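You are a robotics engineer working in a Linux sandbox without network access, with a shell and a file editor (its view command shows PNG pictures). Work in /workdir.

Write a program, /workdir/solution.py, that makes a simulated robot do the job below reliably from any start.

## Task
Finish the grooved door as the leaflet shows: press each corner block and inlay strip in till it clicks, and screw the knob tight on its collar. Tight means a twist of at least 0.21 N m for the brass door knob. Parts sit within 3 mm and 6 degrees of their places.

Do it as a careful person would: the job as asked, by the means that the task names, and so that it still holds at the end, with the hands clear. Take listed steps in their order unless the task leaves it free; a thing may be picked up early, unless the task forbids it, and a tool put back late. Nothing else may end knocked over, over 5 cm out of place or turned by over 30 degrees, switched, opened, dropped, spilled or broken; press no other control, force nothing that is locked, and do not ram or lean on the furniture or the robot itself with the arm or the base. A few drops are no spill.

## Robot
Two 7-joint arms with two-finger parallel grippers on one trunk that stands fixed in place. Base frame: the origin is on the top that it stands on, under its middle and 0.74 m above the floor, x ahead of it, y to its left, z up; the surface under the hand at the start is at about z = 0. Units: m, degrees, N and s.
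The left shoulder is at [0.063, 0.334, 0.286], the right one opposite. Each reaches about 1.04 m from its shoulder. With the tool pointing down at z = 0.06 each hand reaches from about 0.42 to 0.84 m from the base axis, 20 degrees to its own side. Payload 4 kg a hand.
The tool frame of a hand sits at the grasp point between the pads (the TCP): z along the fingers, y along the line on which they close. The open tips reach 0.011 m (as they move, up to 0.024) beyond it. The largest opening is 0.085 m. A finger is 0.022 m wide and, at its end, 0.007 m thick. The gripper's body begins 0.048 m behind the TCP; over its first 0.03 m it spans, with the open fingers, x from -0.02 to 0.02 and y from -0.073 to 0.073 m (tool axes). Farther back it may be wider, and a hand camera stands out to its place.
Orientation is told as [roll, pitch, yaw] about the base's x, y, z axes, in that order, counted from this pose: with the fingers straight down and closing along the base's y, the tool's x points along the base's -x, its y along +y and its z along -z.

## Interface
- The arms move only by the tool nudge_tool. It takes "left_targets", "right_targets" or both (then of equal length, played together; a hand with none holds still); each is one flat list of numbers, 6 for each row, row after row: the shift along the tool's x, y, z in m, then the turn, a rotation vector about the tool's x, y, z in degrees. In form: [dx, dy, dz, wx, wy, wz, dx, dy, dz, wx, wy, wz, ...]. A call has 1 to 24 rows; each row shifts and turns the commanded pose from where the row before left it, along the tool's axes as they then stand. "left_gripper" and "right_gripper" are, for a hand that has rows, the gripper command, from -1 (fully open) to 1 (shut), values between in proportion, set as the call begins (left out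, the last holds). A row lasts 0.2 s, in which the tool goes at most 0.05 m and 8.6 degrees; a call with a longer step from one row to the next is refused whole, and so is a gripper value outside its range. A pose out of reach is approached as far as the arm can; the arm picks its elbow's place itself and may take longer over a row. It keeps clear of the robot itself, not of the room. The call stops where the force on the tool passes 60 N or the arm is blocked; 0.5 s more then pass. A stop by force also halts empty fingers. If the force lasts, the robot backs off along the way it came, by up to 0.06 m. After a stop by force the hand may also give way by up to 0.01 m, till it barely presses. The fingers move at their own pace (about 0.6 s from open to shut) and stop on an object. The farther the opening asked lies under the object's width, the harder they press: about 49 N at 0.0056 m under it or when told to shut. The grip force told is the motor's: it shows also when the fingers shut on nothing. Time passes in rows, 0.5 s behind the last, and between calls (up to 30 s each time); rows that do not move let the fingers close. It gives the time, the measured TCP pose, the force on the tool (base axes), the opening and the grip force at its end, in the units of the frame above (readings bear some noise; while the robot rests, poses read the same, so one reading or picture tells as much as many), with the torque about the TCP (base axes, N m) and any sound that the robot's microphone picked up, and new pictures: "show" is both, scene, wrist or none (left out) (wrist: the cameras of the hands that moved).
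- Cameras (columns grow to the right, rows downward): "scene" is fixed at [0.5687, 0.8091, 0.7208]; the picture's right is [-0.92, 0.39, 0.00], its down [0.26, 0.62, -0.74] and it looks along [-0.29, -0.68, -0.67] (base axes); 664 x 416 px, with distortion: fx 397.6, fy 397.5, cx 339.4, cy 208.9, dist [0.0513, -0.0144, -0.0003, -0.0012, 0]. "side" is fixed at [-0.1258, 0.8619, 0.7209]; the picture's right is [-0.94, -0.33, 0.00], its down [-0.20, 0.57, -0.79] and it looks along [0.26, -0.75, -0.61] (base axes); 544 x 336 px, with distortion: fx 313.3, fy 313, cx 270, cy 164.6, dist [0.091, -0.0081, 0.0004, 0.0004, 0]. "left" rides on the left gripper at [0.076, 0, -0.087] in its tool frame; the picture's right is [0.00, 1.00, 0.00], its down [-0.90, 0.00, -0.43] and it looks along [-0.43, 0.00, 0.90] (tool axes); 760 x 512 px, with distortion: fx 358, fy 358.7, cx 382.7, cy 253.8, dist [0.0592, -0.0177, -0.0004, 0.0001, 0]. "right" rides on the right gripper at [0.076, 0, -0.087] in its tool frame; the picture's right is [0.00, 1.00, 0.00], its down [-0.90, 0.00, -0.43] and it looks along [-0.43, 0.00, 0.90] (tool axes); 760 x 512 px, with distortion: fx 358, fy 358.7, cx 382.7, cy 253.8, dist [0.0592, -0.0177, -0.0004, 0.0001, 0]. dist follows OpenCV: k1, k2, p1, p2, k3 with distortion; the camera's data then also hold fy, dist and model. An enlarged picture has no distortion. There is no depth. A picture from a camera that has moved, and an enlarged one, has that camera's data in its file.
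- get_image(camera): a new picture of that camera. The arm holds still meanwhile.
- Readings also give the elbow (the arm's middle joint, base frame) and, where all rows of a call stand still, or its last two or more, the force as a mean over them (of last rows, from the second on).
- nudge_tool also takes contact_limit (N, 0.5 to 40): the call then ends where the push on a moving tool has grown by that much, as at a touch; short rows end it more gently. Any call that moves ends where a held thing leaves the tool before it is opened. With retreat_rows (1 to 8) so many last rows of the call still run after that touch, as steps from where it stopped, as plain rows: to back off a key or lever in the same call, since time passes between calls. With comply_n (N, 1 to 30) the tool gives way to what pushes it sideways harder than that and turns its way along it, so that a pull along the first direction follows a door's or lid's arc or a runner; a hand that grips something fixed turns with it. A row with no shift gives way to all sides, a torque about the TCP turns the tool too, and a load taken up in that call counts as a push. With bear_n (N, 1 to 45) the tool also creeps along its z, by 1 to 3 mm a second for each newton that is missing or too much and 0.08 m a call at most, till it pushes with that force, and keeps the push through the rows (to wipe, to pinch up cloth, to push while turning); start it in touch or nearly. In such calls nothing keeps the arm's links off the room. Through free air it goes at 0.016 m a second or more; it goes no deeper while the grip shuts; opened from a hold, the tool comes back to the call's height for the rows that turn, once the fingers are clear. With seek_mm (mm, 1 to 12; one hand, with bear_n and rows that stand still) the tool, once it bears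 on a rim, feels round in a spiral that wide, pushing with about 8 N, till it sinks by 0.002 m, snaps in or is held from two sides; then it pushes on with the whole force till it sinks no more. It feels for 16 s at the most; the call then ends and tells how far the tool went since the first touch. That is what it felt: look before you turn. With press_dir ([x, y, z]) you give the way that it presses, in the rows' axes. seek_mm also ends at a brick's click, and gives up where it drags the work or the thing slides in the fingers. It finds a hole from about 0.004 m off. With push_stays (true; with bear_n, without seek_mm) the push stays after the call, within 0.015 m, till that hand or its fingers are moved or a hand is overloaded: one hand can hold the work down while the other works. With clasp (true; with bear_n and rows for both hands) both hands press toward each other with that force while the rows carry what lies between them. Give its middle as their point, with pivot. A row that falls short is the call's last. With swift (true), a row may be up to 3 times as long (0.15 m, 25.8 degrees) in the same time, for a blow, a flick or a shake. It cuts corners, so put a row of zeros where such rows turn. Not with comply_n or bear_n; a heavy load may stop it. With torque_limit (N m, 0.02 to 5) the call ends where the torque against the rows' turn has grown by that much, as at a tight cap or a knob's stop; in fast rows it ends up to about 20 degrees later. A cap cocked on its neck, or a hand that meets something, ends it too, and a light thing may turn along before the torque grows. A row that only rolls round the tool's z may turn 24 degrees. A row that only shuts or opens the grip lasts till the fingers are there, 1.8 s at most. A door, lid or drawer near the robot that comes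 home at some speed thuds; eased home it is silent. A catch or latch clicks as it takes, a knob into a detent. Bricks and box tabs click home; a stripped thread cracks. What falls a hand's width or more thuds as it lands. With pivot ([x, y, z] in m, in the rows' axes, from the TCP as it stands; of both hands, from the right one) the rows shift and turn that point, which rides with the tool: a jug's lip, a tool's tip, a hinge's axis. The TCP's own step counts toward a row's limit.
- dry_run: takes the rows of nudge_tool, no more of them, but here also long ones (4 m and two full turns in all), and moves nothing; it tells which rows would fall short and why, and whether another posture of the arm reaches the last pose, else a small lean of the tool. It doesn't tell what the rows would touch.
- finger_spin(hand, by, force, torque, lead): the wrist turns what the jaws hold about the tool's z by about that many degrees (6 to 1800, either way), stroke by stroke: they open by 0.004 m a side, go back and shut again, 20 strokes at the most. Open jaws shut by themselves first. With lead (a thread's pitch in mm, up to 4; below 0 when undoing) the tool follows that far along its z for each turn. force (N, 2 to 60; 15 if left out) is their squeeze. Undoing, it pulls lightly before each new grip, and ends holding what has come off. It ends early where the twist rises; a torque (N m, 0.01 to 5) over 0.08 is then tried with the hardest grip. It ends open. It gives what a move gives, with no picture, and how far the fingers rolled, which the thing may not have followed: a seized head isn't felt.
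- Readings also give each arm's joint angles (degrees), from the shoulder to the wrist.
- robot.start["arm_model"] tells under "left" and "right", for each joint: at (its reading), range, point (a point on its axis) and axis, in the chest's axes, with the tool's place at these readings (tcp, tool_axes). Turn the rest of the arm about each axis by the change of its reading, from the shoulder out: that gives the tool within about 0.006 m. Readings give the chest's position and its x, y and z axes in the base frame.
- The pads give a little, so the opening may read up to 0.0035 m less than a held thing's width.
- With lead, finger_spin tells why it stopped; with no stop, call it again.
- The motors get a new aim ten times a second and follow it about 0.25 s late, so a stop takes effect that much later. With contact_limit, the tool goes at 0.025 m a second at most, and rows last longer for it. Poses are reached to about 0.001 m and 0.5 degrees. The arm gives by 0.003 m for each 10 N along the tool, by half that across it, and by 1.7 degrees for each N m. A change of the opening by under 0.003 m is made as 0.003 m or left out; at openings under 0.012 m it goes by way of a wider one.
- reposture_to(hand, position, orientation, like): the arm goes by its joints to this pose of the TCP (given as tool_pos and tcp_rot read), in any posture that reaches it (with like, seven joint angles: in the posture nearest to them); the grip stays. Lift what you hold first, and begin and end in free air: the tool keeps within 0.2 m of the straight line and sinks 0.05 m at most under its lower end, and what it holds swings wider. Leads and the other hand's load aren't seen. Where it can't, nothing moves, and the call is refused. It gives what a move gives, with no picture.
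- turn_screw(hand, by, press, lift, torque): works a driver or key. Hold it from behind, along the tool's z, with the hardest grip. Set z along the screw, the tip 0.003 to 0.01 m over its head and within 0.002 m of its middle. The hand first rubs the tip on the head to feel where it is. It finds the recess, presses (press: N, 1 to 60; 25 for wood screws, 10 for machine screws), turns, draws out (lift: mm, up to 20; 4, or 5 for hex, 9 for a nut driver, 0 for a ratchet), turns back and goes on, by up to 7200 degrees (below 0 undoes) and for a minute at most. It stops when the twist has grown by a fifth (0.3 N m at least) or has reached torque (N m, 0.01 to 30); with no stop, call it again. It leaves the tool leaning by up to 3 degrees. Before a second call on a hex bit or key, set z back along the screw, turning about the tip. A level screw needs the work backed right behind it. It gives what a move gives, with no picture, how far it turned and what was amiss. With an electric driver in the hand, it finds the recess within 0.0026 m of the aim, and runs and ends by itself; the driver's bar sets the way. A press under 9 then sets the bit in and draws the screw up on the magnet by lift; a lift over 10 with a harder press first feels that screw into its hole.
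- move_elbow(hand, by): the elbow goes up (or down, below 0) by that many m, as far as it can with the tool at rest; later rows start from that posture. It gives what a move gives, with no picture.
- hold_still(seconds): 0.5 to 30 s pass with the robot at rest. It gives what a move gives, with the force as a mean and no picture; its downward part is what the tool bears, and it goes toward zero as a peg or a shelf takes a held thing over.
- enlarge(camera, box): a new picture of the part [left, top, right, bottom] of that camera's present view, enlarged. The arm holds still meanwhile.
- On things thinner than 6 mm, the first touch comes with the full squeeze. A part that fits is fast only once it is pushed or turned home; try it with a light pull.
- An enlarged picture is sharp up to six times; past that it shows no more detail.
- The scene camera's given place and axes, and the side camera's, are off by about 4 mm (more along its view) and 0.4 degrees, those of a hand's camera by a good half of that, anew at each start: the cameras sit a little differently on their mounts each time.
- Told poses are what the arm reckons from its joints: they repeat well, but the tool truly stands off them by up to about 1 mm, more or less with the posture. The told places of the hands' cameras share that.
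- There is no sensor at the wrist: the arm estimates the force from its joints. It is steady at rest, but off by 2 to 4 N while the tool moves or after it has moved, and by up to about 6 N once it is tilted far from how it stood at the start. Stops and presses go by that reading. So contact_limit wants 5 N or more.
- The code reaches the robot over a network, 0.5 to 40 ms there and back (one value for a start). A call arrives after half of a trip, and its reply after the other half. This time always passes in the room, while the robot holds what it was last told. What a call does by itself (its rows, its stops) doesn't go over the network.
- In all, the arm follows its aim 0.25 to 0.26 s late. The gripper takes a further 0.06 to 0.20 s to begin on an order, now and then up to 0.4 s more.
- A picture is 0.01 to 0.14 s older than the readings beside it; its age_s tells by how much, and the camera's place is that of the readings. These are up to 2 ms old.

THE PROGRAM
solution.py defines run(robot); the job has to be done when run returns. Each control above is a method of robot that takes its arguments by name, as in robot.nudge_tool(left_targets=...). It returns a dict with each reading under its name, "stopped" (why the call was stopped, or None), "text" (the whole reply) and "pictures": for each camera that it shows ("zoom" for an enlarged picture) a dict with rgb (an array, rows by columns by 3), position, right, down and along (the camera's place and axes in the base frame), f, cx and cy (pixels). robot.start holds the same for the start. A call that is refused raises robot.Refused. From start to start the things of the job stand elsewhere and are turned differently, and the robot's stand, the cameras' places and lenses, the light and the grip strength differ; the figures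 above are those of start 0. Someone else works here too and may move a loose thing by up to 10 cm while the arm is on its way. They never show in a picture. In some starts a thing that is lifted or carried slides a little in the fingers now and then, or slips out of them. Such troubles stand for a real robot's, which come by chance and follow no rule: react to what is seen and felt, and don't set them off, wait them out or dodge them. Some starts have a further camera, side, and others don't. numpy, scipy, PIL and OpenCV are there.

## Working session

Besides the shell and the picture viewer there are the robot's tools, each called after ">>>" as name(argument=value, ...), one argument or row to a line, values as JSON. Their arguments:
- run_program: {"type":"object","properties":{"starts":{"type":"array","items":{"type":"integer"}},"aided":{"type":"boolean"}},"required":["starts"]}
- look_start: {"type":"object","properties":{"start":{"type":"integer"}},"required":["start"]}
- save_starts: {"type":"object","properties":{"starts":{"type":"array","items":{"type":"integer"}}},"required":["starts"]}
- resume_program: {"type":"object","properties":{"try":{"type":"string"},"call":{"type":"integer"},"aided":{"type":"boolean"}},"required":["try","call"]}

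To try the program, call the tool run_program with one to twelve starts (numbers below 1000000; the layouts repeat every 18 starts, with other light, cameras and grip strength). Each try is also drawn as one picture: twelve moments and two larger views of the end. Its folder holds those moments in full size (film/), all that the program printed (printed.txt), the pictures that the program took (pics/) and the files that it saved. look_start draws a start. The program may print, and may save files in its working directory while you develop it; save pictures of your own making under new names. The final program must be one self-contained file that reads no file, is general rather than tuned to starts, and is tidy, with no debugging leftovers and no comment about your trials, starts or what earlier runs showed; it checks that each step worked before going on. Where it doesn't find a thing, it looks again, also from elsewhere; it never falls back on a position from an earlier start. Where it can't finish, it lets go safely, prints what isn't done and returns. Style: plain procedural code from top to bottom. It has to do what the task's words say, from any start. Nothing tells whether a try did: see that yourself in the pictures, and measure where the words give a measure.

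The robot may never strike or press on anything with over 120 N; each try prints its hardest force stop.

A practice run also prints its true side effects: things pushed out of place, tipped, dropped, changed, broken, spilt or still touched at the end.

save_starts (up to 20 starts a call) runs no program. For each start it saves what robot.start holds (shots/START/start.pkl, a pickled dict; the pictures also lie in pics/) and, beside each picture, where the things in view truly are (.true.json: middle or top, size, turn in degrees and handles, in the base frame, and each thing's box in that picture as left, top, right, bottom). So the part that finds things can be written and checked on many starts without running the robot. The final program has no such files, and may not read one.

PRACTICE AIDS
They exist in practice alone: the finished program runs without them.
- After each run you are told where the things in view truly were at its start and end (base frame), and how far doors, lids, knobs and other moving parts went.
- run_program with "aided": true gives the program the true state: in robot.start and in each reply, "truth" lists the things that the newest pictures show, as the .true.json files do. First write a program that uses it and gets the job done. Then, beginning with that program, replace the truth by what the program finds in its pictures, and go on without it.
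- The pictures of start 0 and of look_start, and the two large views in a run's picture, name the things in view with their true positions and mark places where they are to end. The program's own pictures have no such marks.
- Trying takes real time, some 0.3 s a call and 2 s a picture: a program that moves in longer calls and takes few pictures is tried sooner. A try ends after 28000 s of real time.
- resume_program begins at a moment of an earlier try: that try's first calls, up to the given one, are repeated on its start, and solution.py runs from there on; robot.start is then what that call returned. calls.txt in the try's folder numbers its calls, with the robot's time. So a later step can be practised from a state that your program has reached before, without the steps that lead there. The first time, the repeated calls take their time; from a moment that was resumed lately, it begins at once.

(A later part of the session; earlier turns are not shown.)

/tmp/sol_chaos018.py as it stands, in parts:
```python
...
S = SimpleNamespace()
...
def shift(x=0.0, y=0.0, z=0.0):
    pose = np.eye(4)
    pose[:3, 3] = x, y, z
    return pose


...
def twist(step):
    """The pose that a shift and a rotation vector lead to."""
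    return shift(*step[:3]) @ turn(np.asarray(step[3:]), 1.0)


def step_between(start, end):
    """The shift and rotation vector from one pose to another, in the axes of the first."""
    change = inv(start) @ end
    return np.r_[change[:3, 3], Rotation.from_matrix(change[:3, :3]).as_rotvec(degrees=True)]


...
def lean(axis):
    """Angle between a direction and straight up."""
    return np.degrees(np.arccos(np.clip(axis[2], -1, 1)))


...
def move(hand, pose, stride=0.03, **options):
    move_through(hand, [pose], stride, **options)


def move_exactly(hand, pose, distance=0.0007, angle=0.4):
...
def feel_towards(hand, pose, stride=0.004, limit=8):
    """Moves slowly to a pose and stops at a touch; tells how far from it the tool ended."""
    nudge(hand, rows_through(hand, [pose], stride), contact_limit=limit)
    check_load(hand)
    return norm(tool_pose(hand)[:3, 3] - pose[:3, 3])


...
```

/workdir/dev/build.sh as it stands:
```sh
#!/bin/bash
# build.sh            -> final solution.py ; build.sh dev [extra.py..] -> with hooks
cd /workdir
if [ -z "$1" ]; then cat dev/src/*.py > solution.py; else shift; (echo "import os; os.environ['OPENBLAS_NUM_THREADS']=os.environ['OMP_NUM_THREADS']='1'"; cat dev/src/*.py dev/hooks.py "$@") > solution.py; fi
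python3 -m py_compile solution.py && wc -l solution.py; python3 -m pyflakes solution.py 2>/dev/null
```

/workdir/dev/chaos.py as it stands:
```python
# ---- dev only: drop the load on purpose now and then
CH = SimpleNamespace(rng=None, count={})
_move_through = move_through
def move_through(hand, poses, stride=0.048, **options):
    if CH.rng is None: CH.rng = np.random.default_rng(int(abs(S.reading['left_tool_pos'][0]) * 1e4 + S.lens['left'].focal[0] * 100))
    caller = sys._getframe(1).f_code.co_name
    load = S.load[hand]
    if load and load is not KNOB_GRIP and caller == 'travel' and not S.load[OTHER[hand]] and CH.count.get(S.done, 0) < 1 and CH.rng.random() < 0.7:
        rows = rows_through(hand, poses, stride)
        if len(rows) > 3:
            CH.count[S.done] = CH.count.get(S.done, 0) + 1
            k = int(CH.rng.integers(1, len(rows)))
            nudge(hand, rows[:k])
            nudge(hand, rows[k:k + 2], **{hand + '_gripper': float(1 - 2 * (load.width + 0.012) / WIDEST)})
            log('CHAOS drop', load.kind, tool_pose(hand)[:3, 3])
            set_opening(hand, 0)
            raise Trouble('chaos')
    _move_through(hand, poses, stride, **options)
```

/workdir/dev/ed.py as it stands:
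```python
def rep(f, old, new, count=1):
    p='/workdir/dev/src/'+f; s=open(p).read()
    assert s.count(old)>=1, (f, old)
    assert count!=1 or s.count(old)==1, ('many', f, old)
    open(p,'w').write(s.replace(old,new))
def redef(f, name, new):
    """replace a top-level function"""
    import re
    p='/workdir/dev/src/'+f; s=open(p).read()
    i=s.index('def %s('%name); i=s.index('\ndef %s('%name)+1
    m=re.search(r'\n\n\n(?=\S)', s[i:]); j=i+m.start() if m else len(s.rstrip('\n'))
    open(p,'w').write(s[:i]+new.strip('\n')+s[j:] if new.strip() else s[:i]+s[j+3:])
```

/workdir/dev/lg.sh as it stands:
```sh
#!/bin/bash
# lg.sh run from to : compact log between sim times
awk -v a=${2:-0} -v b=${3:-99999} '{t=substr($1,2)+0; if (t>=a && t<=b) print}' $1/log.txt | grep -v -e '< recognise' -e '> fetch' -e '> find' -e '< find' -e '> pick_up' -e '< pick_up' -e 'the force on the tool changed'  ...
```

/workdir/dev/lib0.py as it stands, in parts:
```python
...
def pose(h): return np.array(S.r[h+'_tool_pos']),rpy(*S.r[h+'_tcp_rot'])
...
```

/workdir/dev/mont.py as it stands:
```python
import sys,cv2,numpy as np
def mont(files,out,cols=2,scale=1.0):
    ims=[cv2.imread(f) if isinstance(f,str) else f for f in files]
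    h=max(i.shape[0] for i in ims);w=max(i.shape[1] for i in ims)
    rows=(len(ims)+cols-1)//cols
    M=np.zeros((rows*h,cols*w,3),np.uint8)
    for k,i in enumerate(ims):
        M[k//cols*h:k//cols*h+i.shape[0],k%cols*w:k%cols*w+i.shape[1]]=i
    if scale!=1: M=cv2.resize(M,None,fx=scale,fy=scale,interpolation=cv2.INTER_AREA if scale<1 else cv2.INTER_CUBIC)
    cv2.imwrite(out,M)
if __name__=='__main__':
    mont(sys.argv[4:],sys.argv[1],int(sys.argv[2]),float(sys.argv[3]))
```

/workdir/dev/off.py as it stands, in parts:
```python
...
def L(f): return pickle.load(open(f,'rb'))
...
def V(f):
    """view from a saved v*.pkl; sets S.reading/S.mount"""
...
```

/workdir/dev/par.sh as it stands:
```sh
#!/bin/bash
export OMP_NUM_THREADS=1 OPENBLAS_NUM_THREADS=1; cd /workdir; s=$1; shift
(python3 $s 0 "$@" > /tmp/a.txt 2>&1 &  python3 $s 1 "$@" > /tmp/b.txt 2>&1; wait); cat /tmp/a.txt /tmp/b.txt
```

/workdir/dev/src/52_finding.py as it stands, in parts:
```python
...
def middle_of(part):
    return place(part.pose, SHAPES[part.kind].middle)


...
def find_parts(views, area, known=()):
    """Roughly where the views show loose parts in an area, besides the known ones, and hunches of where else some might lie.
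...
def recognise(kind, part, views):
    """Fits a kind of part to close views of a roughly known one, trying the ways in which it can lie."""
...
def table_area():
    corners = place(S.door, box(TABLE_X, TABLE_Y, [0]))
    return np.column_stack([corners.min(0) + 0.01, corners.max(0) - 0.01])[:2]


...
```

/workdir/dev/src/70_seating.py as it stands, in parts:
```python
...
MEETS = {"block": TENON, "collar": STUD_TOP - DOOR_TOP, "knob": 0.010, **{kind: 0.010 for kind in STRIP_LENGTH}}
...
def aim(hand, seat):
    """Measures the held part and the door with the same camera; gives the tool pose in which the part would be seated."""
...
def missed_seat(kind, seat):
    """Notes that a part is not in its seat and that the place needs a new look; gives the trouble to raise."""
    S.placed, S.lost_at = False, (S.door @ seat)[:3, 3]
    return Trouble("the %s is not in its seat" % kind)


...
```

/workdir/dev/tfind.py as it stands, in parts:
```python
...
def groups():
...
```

```bash
cd /workdir && W=190 dev/lg.sh runs/016_start44 384 400 | grep -v 'see_door'; echo;  W=190 dev/lg.sh runs/016_start49 447 465| grep -v 'see_door'; echo; W=190 dev/lg.sh runs/018_start71 1108 1125| grep -v 'see_door'
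```

```text
[384 #278] > insert
[384 #279] < see_load -> P([329. -71.3 88. ]|[-1.2 -0.4 -0.2]) grip change [-0. -0.32 -0.11 -1.08 0.05 0.07] share 0.80 n 76 v66 
[384 #280] < aim -> P([352. -69.5 44.8]|[ 179.2 -0.4 -180. ]) to go [-1.13 2.34 75.8 -1.43 0.41 -0.23] 
[387 #285] < see_load -> P([328.3 -69.1 27.4]|[-0.2 -0.7 -0. ]) grip change [-1.77 -0.11 1.67 -0.28 -0.63 0.02] share 0.87 n 75 v68 
[387 #286] < aim -> P([354.1 -69.6 42.6]|[ 179. -1. -179.9]) to go [-1.99 -0.4 15.5 -0.33 0.57 -0.06] 
[390 #291] < see_load -> P([328.7 -69.4 26.4]|[-0.2 -0.1 -0. ]) grip change [-0.92 -0.04 0.9 -0.15 -0.15 -0. ] share 0.83 n 75 v70 
[390 #291] < aim -> P([355.3 -69.5 41.6]|[ 178.8 -1.1 -179.9]) to go [-1.66 -0.04 14.37 -0.38 0.01 -0.1 ] 
[394 #296] < see_load -> P([331.9 -69.3 25.2]|[ 0.1 2. -0.1]) grip change [ 2.32 0.01 -1.01 -0.01 1.97 0.05] share 0.84 n 68 v71 
[394 #296] < aim -> P([351.8 -69.6 43.5]|[ 178.8 0.9 -179.9]) to go [ 2.77 -0.05 12.28 -0.09 -2.05 -0.19] 
[399 #301] < feel_towards -> 0.0040 P([352.3 -69.9 46.2]|[ 178.7 0.5 -179.8]) F[-2.2, 1.1, 11.2] w0.0119 

[447 #352] > insert
[447 #353] < see_load -> P([327. 270. 86.7]|[-0.7 -0. 0.4]) grip change [ 0.03 -0.14 -0.09 -0.5 -0.09 0.02] share 0.85 n 76 v77 
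[447 #354] < aim -> P([351.7 270. 43.8]|[ 179.4 -1.1 -179.6]) to go [-4.39 -0.29 75.42 -0.67 -0.07 -0.1 ] 
[450 #359] < see_load -> P([327.7 270.1 26.6]|[ 0.1 -0.7 0.3]) grip change [-1.8 -0.03 1.39 -0.08 -0.74 0.01] share 0.87 n 76 v79 
[450 #360] < aim -> P([353.5 269.9 42.9]|[ 179.3 -1.8 -179.8]) to go [-2.4 -0.18 14.83 0.12 0.54 0.02] 
[454 #365] < see_load -> P([331.4 269.8 25. ]|[0.2 0.4 0.3]) grip change [ 1.74 0.05 -1.14 0.12 0.83 0.02] share 0.88 n 76 v81 
[454 #366] < aim -> P([351.6 269.9 44.4]|[ 179.4 -1. -179.9]) to go [ 1.52 0.08 12.83 0.19 -0.52 0.07] 
[457 #371] < see_load -> P([328.1 270.8 28.4]|[-0.2 -1.6 -0.2]) grip change [-2.55 0.04 1.54 0.2 -1.3 -0.02] share 0.85 n 76 v83 
[457 #372] < aim -> P([354.9 270. 42.3]|[ 179.7 -2.3 -179.8]) to go [-2.75 -0.72 17.05 -0.1 1.47 -0.49] 
[461 #377] < feel_towards -> 0.0134 P([354.3 269.6 54.5]|[ 179.7 -2.1 -179.5]) F[-3.2, -2.3, 2.2] w0.0121 
[465 #378] ! nudge_tool: ['the left tool went since the first touch: [-0.0011, 0.0003, -0.0075]', 'stopped in row 3 (left hand): it sank and bears again, or is held from two sides
[465 #378] nudge {'bear_n': 10, 'seek_mm': 3} P([353.4 269.8 45.2]|[179.8 -3.8 179.8]) F[0.0, -0.5, 1.3] w0.0121 T [-0.09, -0.07, -0.08]

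[1108 #729] > insert
[1108 #730] < see_load -> P([330.4 29.6 86.9]|[ -0.8 0.4 179.9]) grip change [-0.23 -0.2 0.76 -0.77 0.81 0.03] share 0.85 n 86 v151 
[1108 #731] < aim -> P([307.6 30.4 44.2]|[179.1 0.2 0. ]) to go [-0.41 -1.23 74.78 -0.59 -0.38 -0.11] 
[1112 #736] < see_load -> P([331.5 29.4 27. ]|[ -0.8 -1.2 179.9]) grip change [-1.66 -0.16 0.63 -0.6 -1.62 -0.03] share 0.83 n 76 v153 
[1112 #737] < aim -> P([304.7 30.4 42.8]|[178.5 -1.4 0. ]) to go [-2.65 -1.02 15.57 -0.6 1.22 -0.11] 
[1115 #742] < see_load -> P([327.8 29.6 25.4]|[ -0.2 1.6 179.9]) grip change [ 1.69 -0.03 -0.68 -0.15 1.49 0.03] share 0.91 n 68 v155 
[1115 #743] < aim -> P([307.4 30.5 44.2]|[178.3 0.1 -0. ]) to go [ 2.47 -0.75 12.73 -0.05 -1.57 -0.13] 
[1118 #748] < see_load -> P([331.6 30.7 26.4]|[ 0.1 -1.5 -179.8]) grip change [-1.69 -0.03 0.64 -0.04 -1.46 -0.03] share 0.85 n 76 v157 
[1118 #749] < aim -> P([304.9 30.7 42.6]|[178.3 -1.4 -0. ]) to go [-2.62 -0.04 15.37 0.2 1.6 0.27] 
[1123 #754] < feel_towards -> 0.0040 P([305.8 30.6 45.3]|[178.1 -1.9 -0.1]) F[1.4, 1.5, 9.3] w0.0121 
```

```bash
cd /workdir && cat > /tmp/e.py <<'EOF'
exec(open('/workdir/dev/ed.py').read())
redef('70_seating.py','line_up','''
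def line_up(hand, seat):
    """Brings the held part to just above its seat; gives the tool pose in which it would be seated."""
    above, goal = shift(0, 0, MEETS[S.load[hand].kind] + 0.004), aim(hand, seat)
    move(hand, shift(0, 0, 0.02) @ above @ goal)
    if feel_towards(hand, above @ goal, 0.005, 10) < 0.004:
        for share in (1.0, 0.5, 0.5):
            move_exactly(hand, above @ goal, 0.0004, 0.25)
            change = step_between(goal, aim(hand, seat))
            goal = goal @ twist(share * change)
            if norm(change[:3]) < 0.0008 and norm(change[3:]) < 1.5:
                break
        if norm(change[:3]) < 0.004 and norm(change[3:]) < 3:
            move_exactly(hand, above @ goal, 0.0004, 0.25)
            return goal
    raise missed_seat(S.load[hand].kind, seat)
''')
EOF
python3 /tmp/e.py
cat > dev/t7.py <<'EOF'
exec(open('/workdir/dev/off.py').read())
half=int(sys.argv[1])
G=L('/tmp/groups.pkl'); seen=set(); k=0
for g in G:
    od=[t for t in g['truth'] if t['ondoor'] and 'strip' in t['kind']]
    if not od or g['tag']!='search_near': continue
    key=(g['files'][0].split('/')[1],g['done'],len(od))
    if key in seen: continue
    seen.add(key); k+=1
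    if k%2!=half: continue
    vs=[V(f) for f in g['files']]; S.not_there=[]
    table=table_area(); c=np.array(od[0]['centre'])
    parts,hunches=find_parts(vs,np.clip(c[:2,None]+[-0.2,0.2],table[:,:1],table[:,1:]))
    for t in od:
        for p in parts:
            if p.kind==t['kind'] and norm((middle_of(p)-c)[:2])<0.014:
                vs.sort(key=lambda v:norm(v.eye-c)); out=[]
                for vv in (vs[:1],vs[:2]):
                    r=recognise(p.kind,p,vv)
                    if r.share>0.35 and len(vv)==1: p.seen=middle_of(r)
                    out.append('share %.2f'%r.share+(' prop %d err %s tilt %.0f'%(r.propped,((middle_of(r)-t['centre'])*1e3).round(1),lean(r.pose[:3,2])) if r.share else ''))
                print(g['files'][0][5:-4],t['kind'],'z%.0f t%d'%(t['centre'][2]*1e3,t['tilt']),' || '.join(out))
EOF
dev/par.sh dev/t7.py; rm -f /tmp/exlist.pkl; python3 dev/trec.py 3 >/dev/null; dev/par.sh dev/trec.py
```

```text
017_start54/v087 long strip z24 t90 share 0.65 prop 0 err [-0.3 -1.   0. ] tilt 90 || share 0.51 prop 0 err [-0.5 -1.1 -0. ] tilt 90
017_start54/v124 short strip z27 t135 share 0.62 prop 0 err [-0.6 -1.2 -3. ] tilt 90 || share 0.56 prop 1 err [-0.6 -1.2 -1.1] tilt 132
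017_start54/v157 brass strip z24 t53 share 0.62 prop 0 err [-0.5  0.2  0.2] tilt 60 || share 0.59 prop 0 err [-0.2  0.1  0.2] tilt 59
017_start56/v157 brass strip z24 t90 share 0.54 prop 0 err [0.4 0.7 0.2] tilt 64 || share 0.53 prop 0 err [0.5 0.6 0.2] tilt 65
018_start70/v075 long strip z14 t74 share 0.70 prop 1 err [-1.  -0.2  0. ] tilt 81 || share 0.69 prop 1 err [-0.2 -0.6 -0. ] tilt 80
018_start71/v143 short strip z24 t90 share 0.52 prop 0 err [ 2.1 -1.6  0.2] tilt 63 || share 0.45 prop 0 err [ 2.7 -1.6  0.2] tilt 62
018_start73/v088 long strip z32 t3 share 0.55 prop 1 err [ 1.8 -1.   1.1] tilt 135 || share 0.58 prop 1 err [2.9 2.2 1.5] tilt 39
018_start77/v104 long strip z31 t95 share 0.71 prop 1 err [-0.2  0.3 -0.2] tilt 98 || share 0.68 prop 1 err [-0.4  0.4  0.2] tilt 98
018_start79/v092 long strip z27 t4 share 0.49 prop 0 err [ 4.2 -0.5 -2.9] tilt 90 || share 0.43 prop 0 err [ 3.9 -0.6 -2.9] tilt 90
018_start79/v092 long strip z24 t55 share 0.49 prop 0 err [ 18.2 -23.5   0. ] tilt 90 || share 0.43 prop 0 err [ 17.9 -23.6   0.1] tilt 90
018_start84/v129 short strip z29 t90 share 0.72 prop 1 err [0.8 1.2 0.6] tilt 91 || share 0.59 prop 1 err [0.2 1.7 4.7] tilt 90
017_start52/v215 short strip z23 t94 share 0.57 prop 1 err [ 0.1 -1.4  1.1] tilt 37 || share 0.46 prop 0 err [-1.7  0.1 -3.9] tilt 90
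017_start54/v106 long strip z24 t90 share 0.61 prop 1 err [ 0.7  2.  -0.2] tilt 23 || share 0.40 prop 0 err [-0.4  0.7  0.1] tilt 90
017_start54/v137 short strip z24 t90 share 0.58 prop 0 err [ 1.9  0.2 -0. ] tilt 91 || share 0.52 prop 0 err [ 0.7  0.3 -0.2] tilt 91
017_start56/v139 short strip z23 t88 share 0.75 prop 0 err [  5.3  -3.5 -17. ] tilt 90 || share 0.66 prop 0 err [  5.2  -3.6 -17. ] tilt 90
018_start69/v120 brass strip z34 t173 share 0.73 prop 1 err [ 0.1 -0.7 -0.2] tilt 167 || share 0.55 prop 1 err [-0.4 -0.3 -2. ] tilt 149
018_start71/v106 long strip z24 t90 share 0.60 prop 0 err [-0.9  0.1  0. ] tilt 90 || share 0.54 prop 0 err [-1.   0.1 -0. ] tilt 90
018_start71/v175 brass strip z34 t53 share 0.76 prop 1 err [-0.7  0.4 -2.4] tilt 55 || share 0.00
018_start74/v101 short strip z6 t90 share 0.52 prop 0 err [ 3.9  1.5 -0. ] tilt 89 || share 0.40 prop 0 err [0.8 0.9 0. ] tilt 90
018_start79/v070 long strip z26 t0 share 0.50 prop 0 err [ 0.5 -0.1 -2. ] tilt 89 || share 0.41 prop 0 err [ 2.8  0.1 -1.9] tilt 90
018_start82/v108 long strip z24 t90 share 0.65 prop 0 err [-0.1 -0.6 -0. ] tilt 90 || share 0.69 prop 0 err [-0.5 -0.7  0.1] tilt 90
018_start86/v068 long strip z32 t89 share 0.59 prop 1 err [ 0.8 -0.5 -2.2] tilt 46 || share 0.60 prop 1 err [-0.3 -0.6 -0.3] tilt 92
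017_start51/v082.pkl block tilt 90 ->90 [-4.3  8.7  0. ] share 0.38
017_start52/v235.pkl short strip tilt 56 ->76 [-0.7 -0.1 -0.6] share 0.50
Traceback (most recent call last):
  File "/workdir/dev/trec.py", line 26, in <module>
    r=recognise(kind,part,[v]); e=(place(r.pose,SHAPES[kind].middle)-t['centre'])*1e3; tilt=lean(r.pose[:3,2])
                                         ^^^^^^
AttributeError: 'types.SimpleNamespace' object has no attribute 'pose'
Traceback (most recent call last):
  File "/workdir/dev/trec.py", line 26, in <module>
    r=recognise(kind,part,[v]); e=(place(r.pose,SHAPES[kind].middle)-t['centre'])*1e3; tilt=lean(r.pose[:3,2])
                                         ^^^^^^
AttributeError: 'types.SimpleNamespace' object has no attribute 'pose'
```

```bash
cd /workdir && sed -i "s/r=recognise(kind,part,\[v\]); e=/r=recognise(kind,part,[v])\n        if not r.share: print(f[5:],kind,'none',t['centre']); continue\n        e=/" dev/trec.py && dev/par.sh dev/trec.py | tail -30; dev/build.sh dev dev/chaos.py
```

```text
Still running in the background as job /tmp/bash_jobs.1000/df39d0750f16 (pid 8814).
```

```bash
cat /tmp/a.txt /tmp/b.txt | tail; ps aux | grep trec | head -3; python3 -c "
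import pickle; print(len(pickle.load(open('/tmp/exlist.pkl','rb'))))"
```

```text
agent     8817  0.0  0.1   5260  4120 ?        S    02:17   0:00 /bin/bash dev/par.sh dev/trec.py
agent     8819  0.0  0.0   5260  2008 ?        S    02:17   0:00 /bin/bash dev/par.sh dev/trec.py
894
```

```bash
sleep 120; cat /tmp/b.txt | tail -30;  cat /tmp/a.txt | tail -30; ps aux | grep trec | head -3
```

```text
017_start51/v082.pkl block tilt 90 ->90 [-4.3  8.7  0. ] share 0.38
017_start52/v235.pkl short strip tilt 56 ->76 [-0.7 -0.1 -0.6] share 0.50
017_start54/v136.pkl short strip none [0.316, -0.003, 0.024]
017_start54/v159.pkl brass strip tilt 53 ->52 [ 0.2 -0.8  2.2] share 0.94
017_start56/v181.pkl block none [0.262, 0.27, 0.02]
017_start58/v139.pkl block tilt 90 ->90 [4. 0. 0.] share 0.49
017_start64/v215.pkl block tilt 90 ->75 [ 1.  -0.4  1.8] share 0.38
017_start68/v165.pkl block tilt 90 ->90 [-10.2   0.9   0. ] share 0.35
018_start71/v145.pkl short strip tilt 90 ->90 [ 4.1 -0.4  0. ] share 0.17
018_start73/v090.pkl long strip none [0.29, 0.181, 0.032]
018_start74/v134.pkl block none [0.397, 0.271, 0.02]
018_start77/v099.pkl long strip tilt 0 ->90 [-0.2 -1.6  4.3] share 0.57
018_start79/v283.pkl long strip tilt 0 ->179 [-1.1  2.1  2.7] share 0.70
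018_start81/v148.pkl block none [0.398, 0.271, 0.02]
018_start84/v355.pkl short strip none [0.33, 0.03, 0.02]
018_start86/v171.pkl block none [0.397, -0.07, 0.02]
n 1076 bad 9 1000s
agent     8817  0.0  0.1   5260  4120 ?        S    02:17   0:00 /bin/bash dev/par.sh dev/trec.py
agent     8819  0.0  0.0   5260  2008 ?        S    02:17   0:00 /bin/bash dev/par.sh dev/trec.py
```

```bash
cd /workdir; sleep 100; cat /tmp/b.txt | tail -12; kill -- -$(cat /tmp/bash_jobs.1000/df39d0750f16/pid) 2>/dev/null; sleep 1; dev/build.sh dev dev/chaos.py
```

```text
018_start75/v049.pkl block tilt 90 ->78 [ 2.2  4.3 -6.3] share 0.53
018_start75/v049.pkl block tilt 90 ->37 [-17.6  -1.7  -7.2] share 0.27
018_start75/v049.pkl block tilt 90 ->78 [ 2.2  4.4 -6.5] share 0.54
018_start79/v043.pkl block tilt 90 ->90 [-13.1  14.6 -18. ] share 0.55
018_start79/v065.pkl block none [0.298, -0.13, 0.02]
018_start79/v256.pkl block none [0.298, -0.37, 0.02]
018_start81/v058.pkl block tilt 29 ->34 [-0.1  0.8 -0.1] share 0.70
018_start81/v058.pkl block tilt 29 ->34 [-0.1  0.8 -0.1] share 0.70
018_start81/v058.pkl block tilt 29 ->34 [-0.1  0.8 -0.1] share 0.70
018_start81/v151.pkl block none [0.262, 0.03, 0.02]
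018_start86/v136.pkl long strip tilt 8 ->86 [-2.3 -6.9 -5.8] share 0.48
n 1109 bad 18 1124s
2122 solution.py
```

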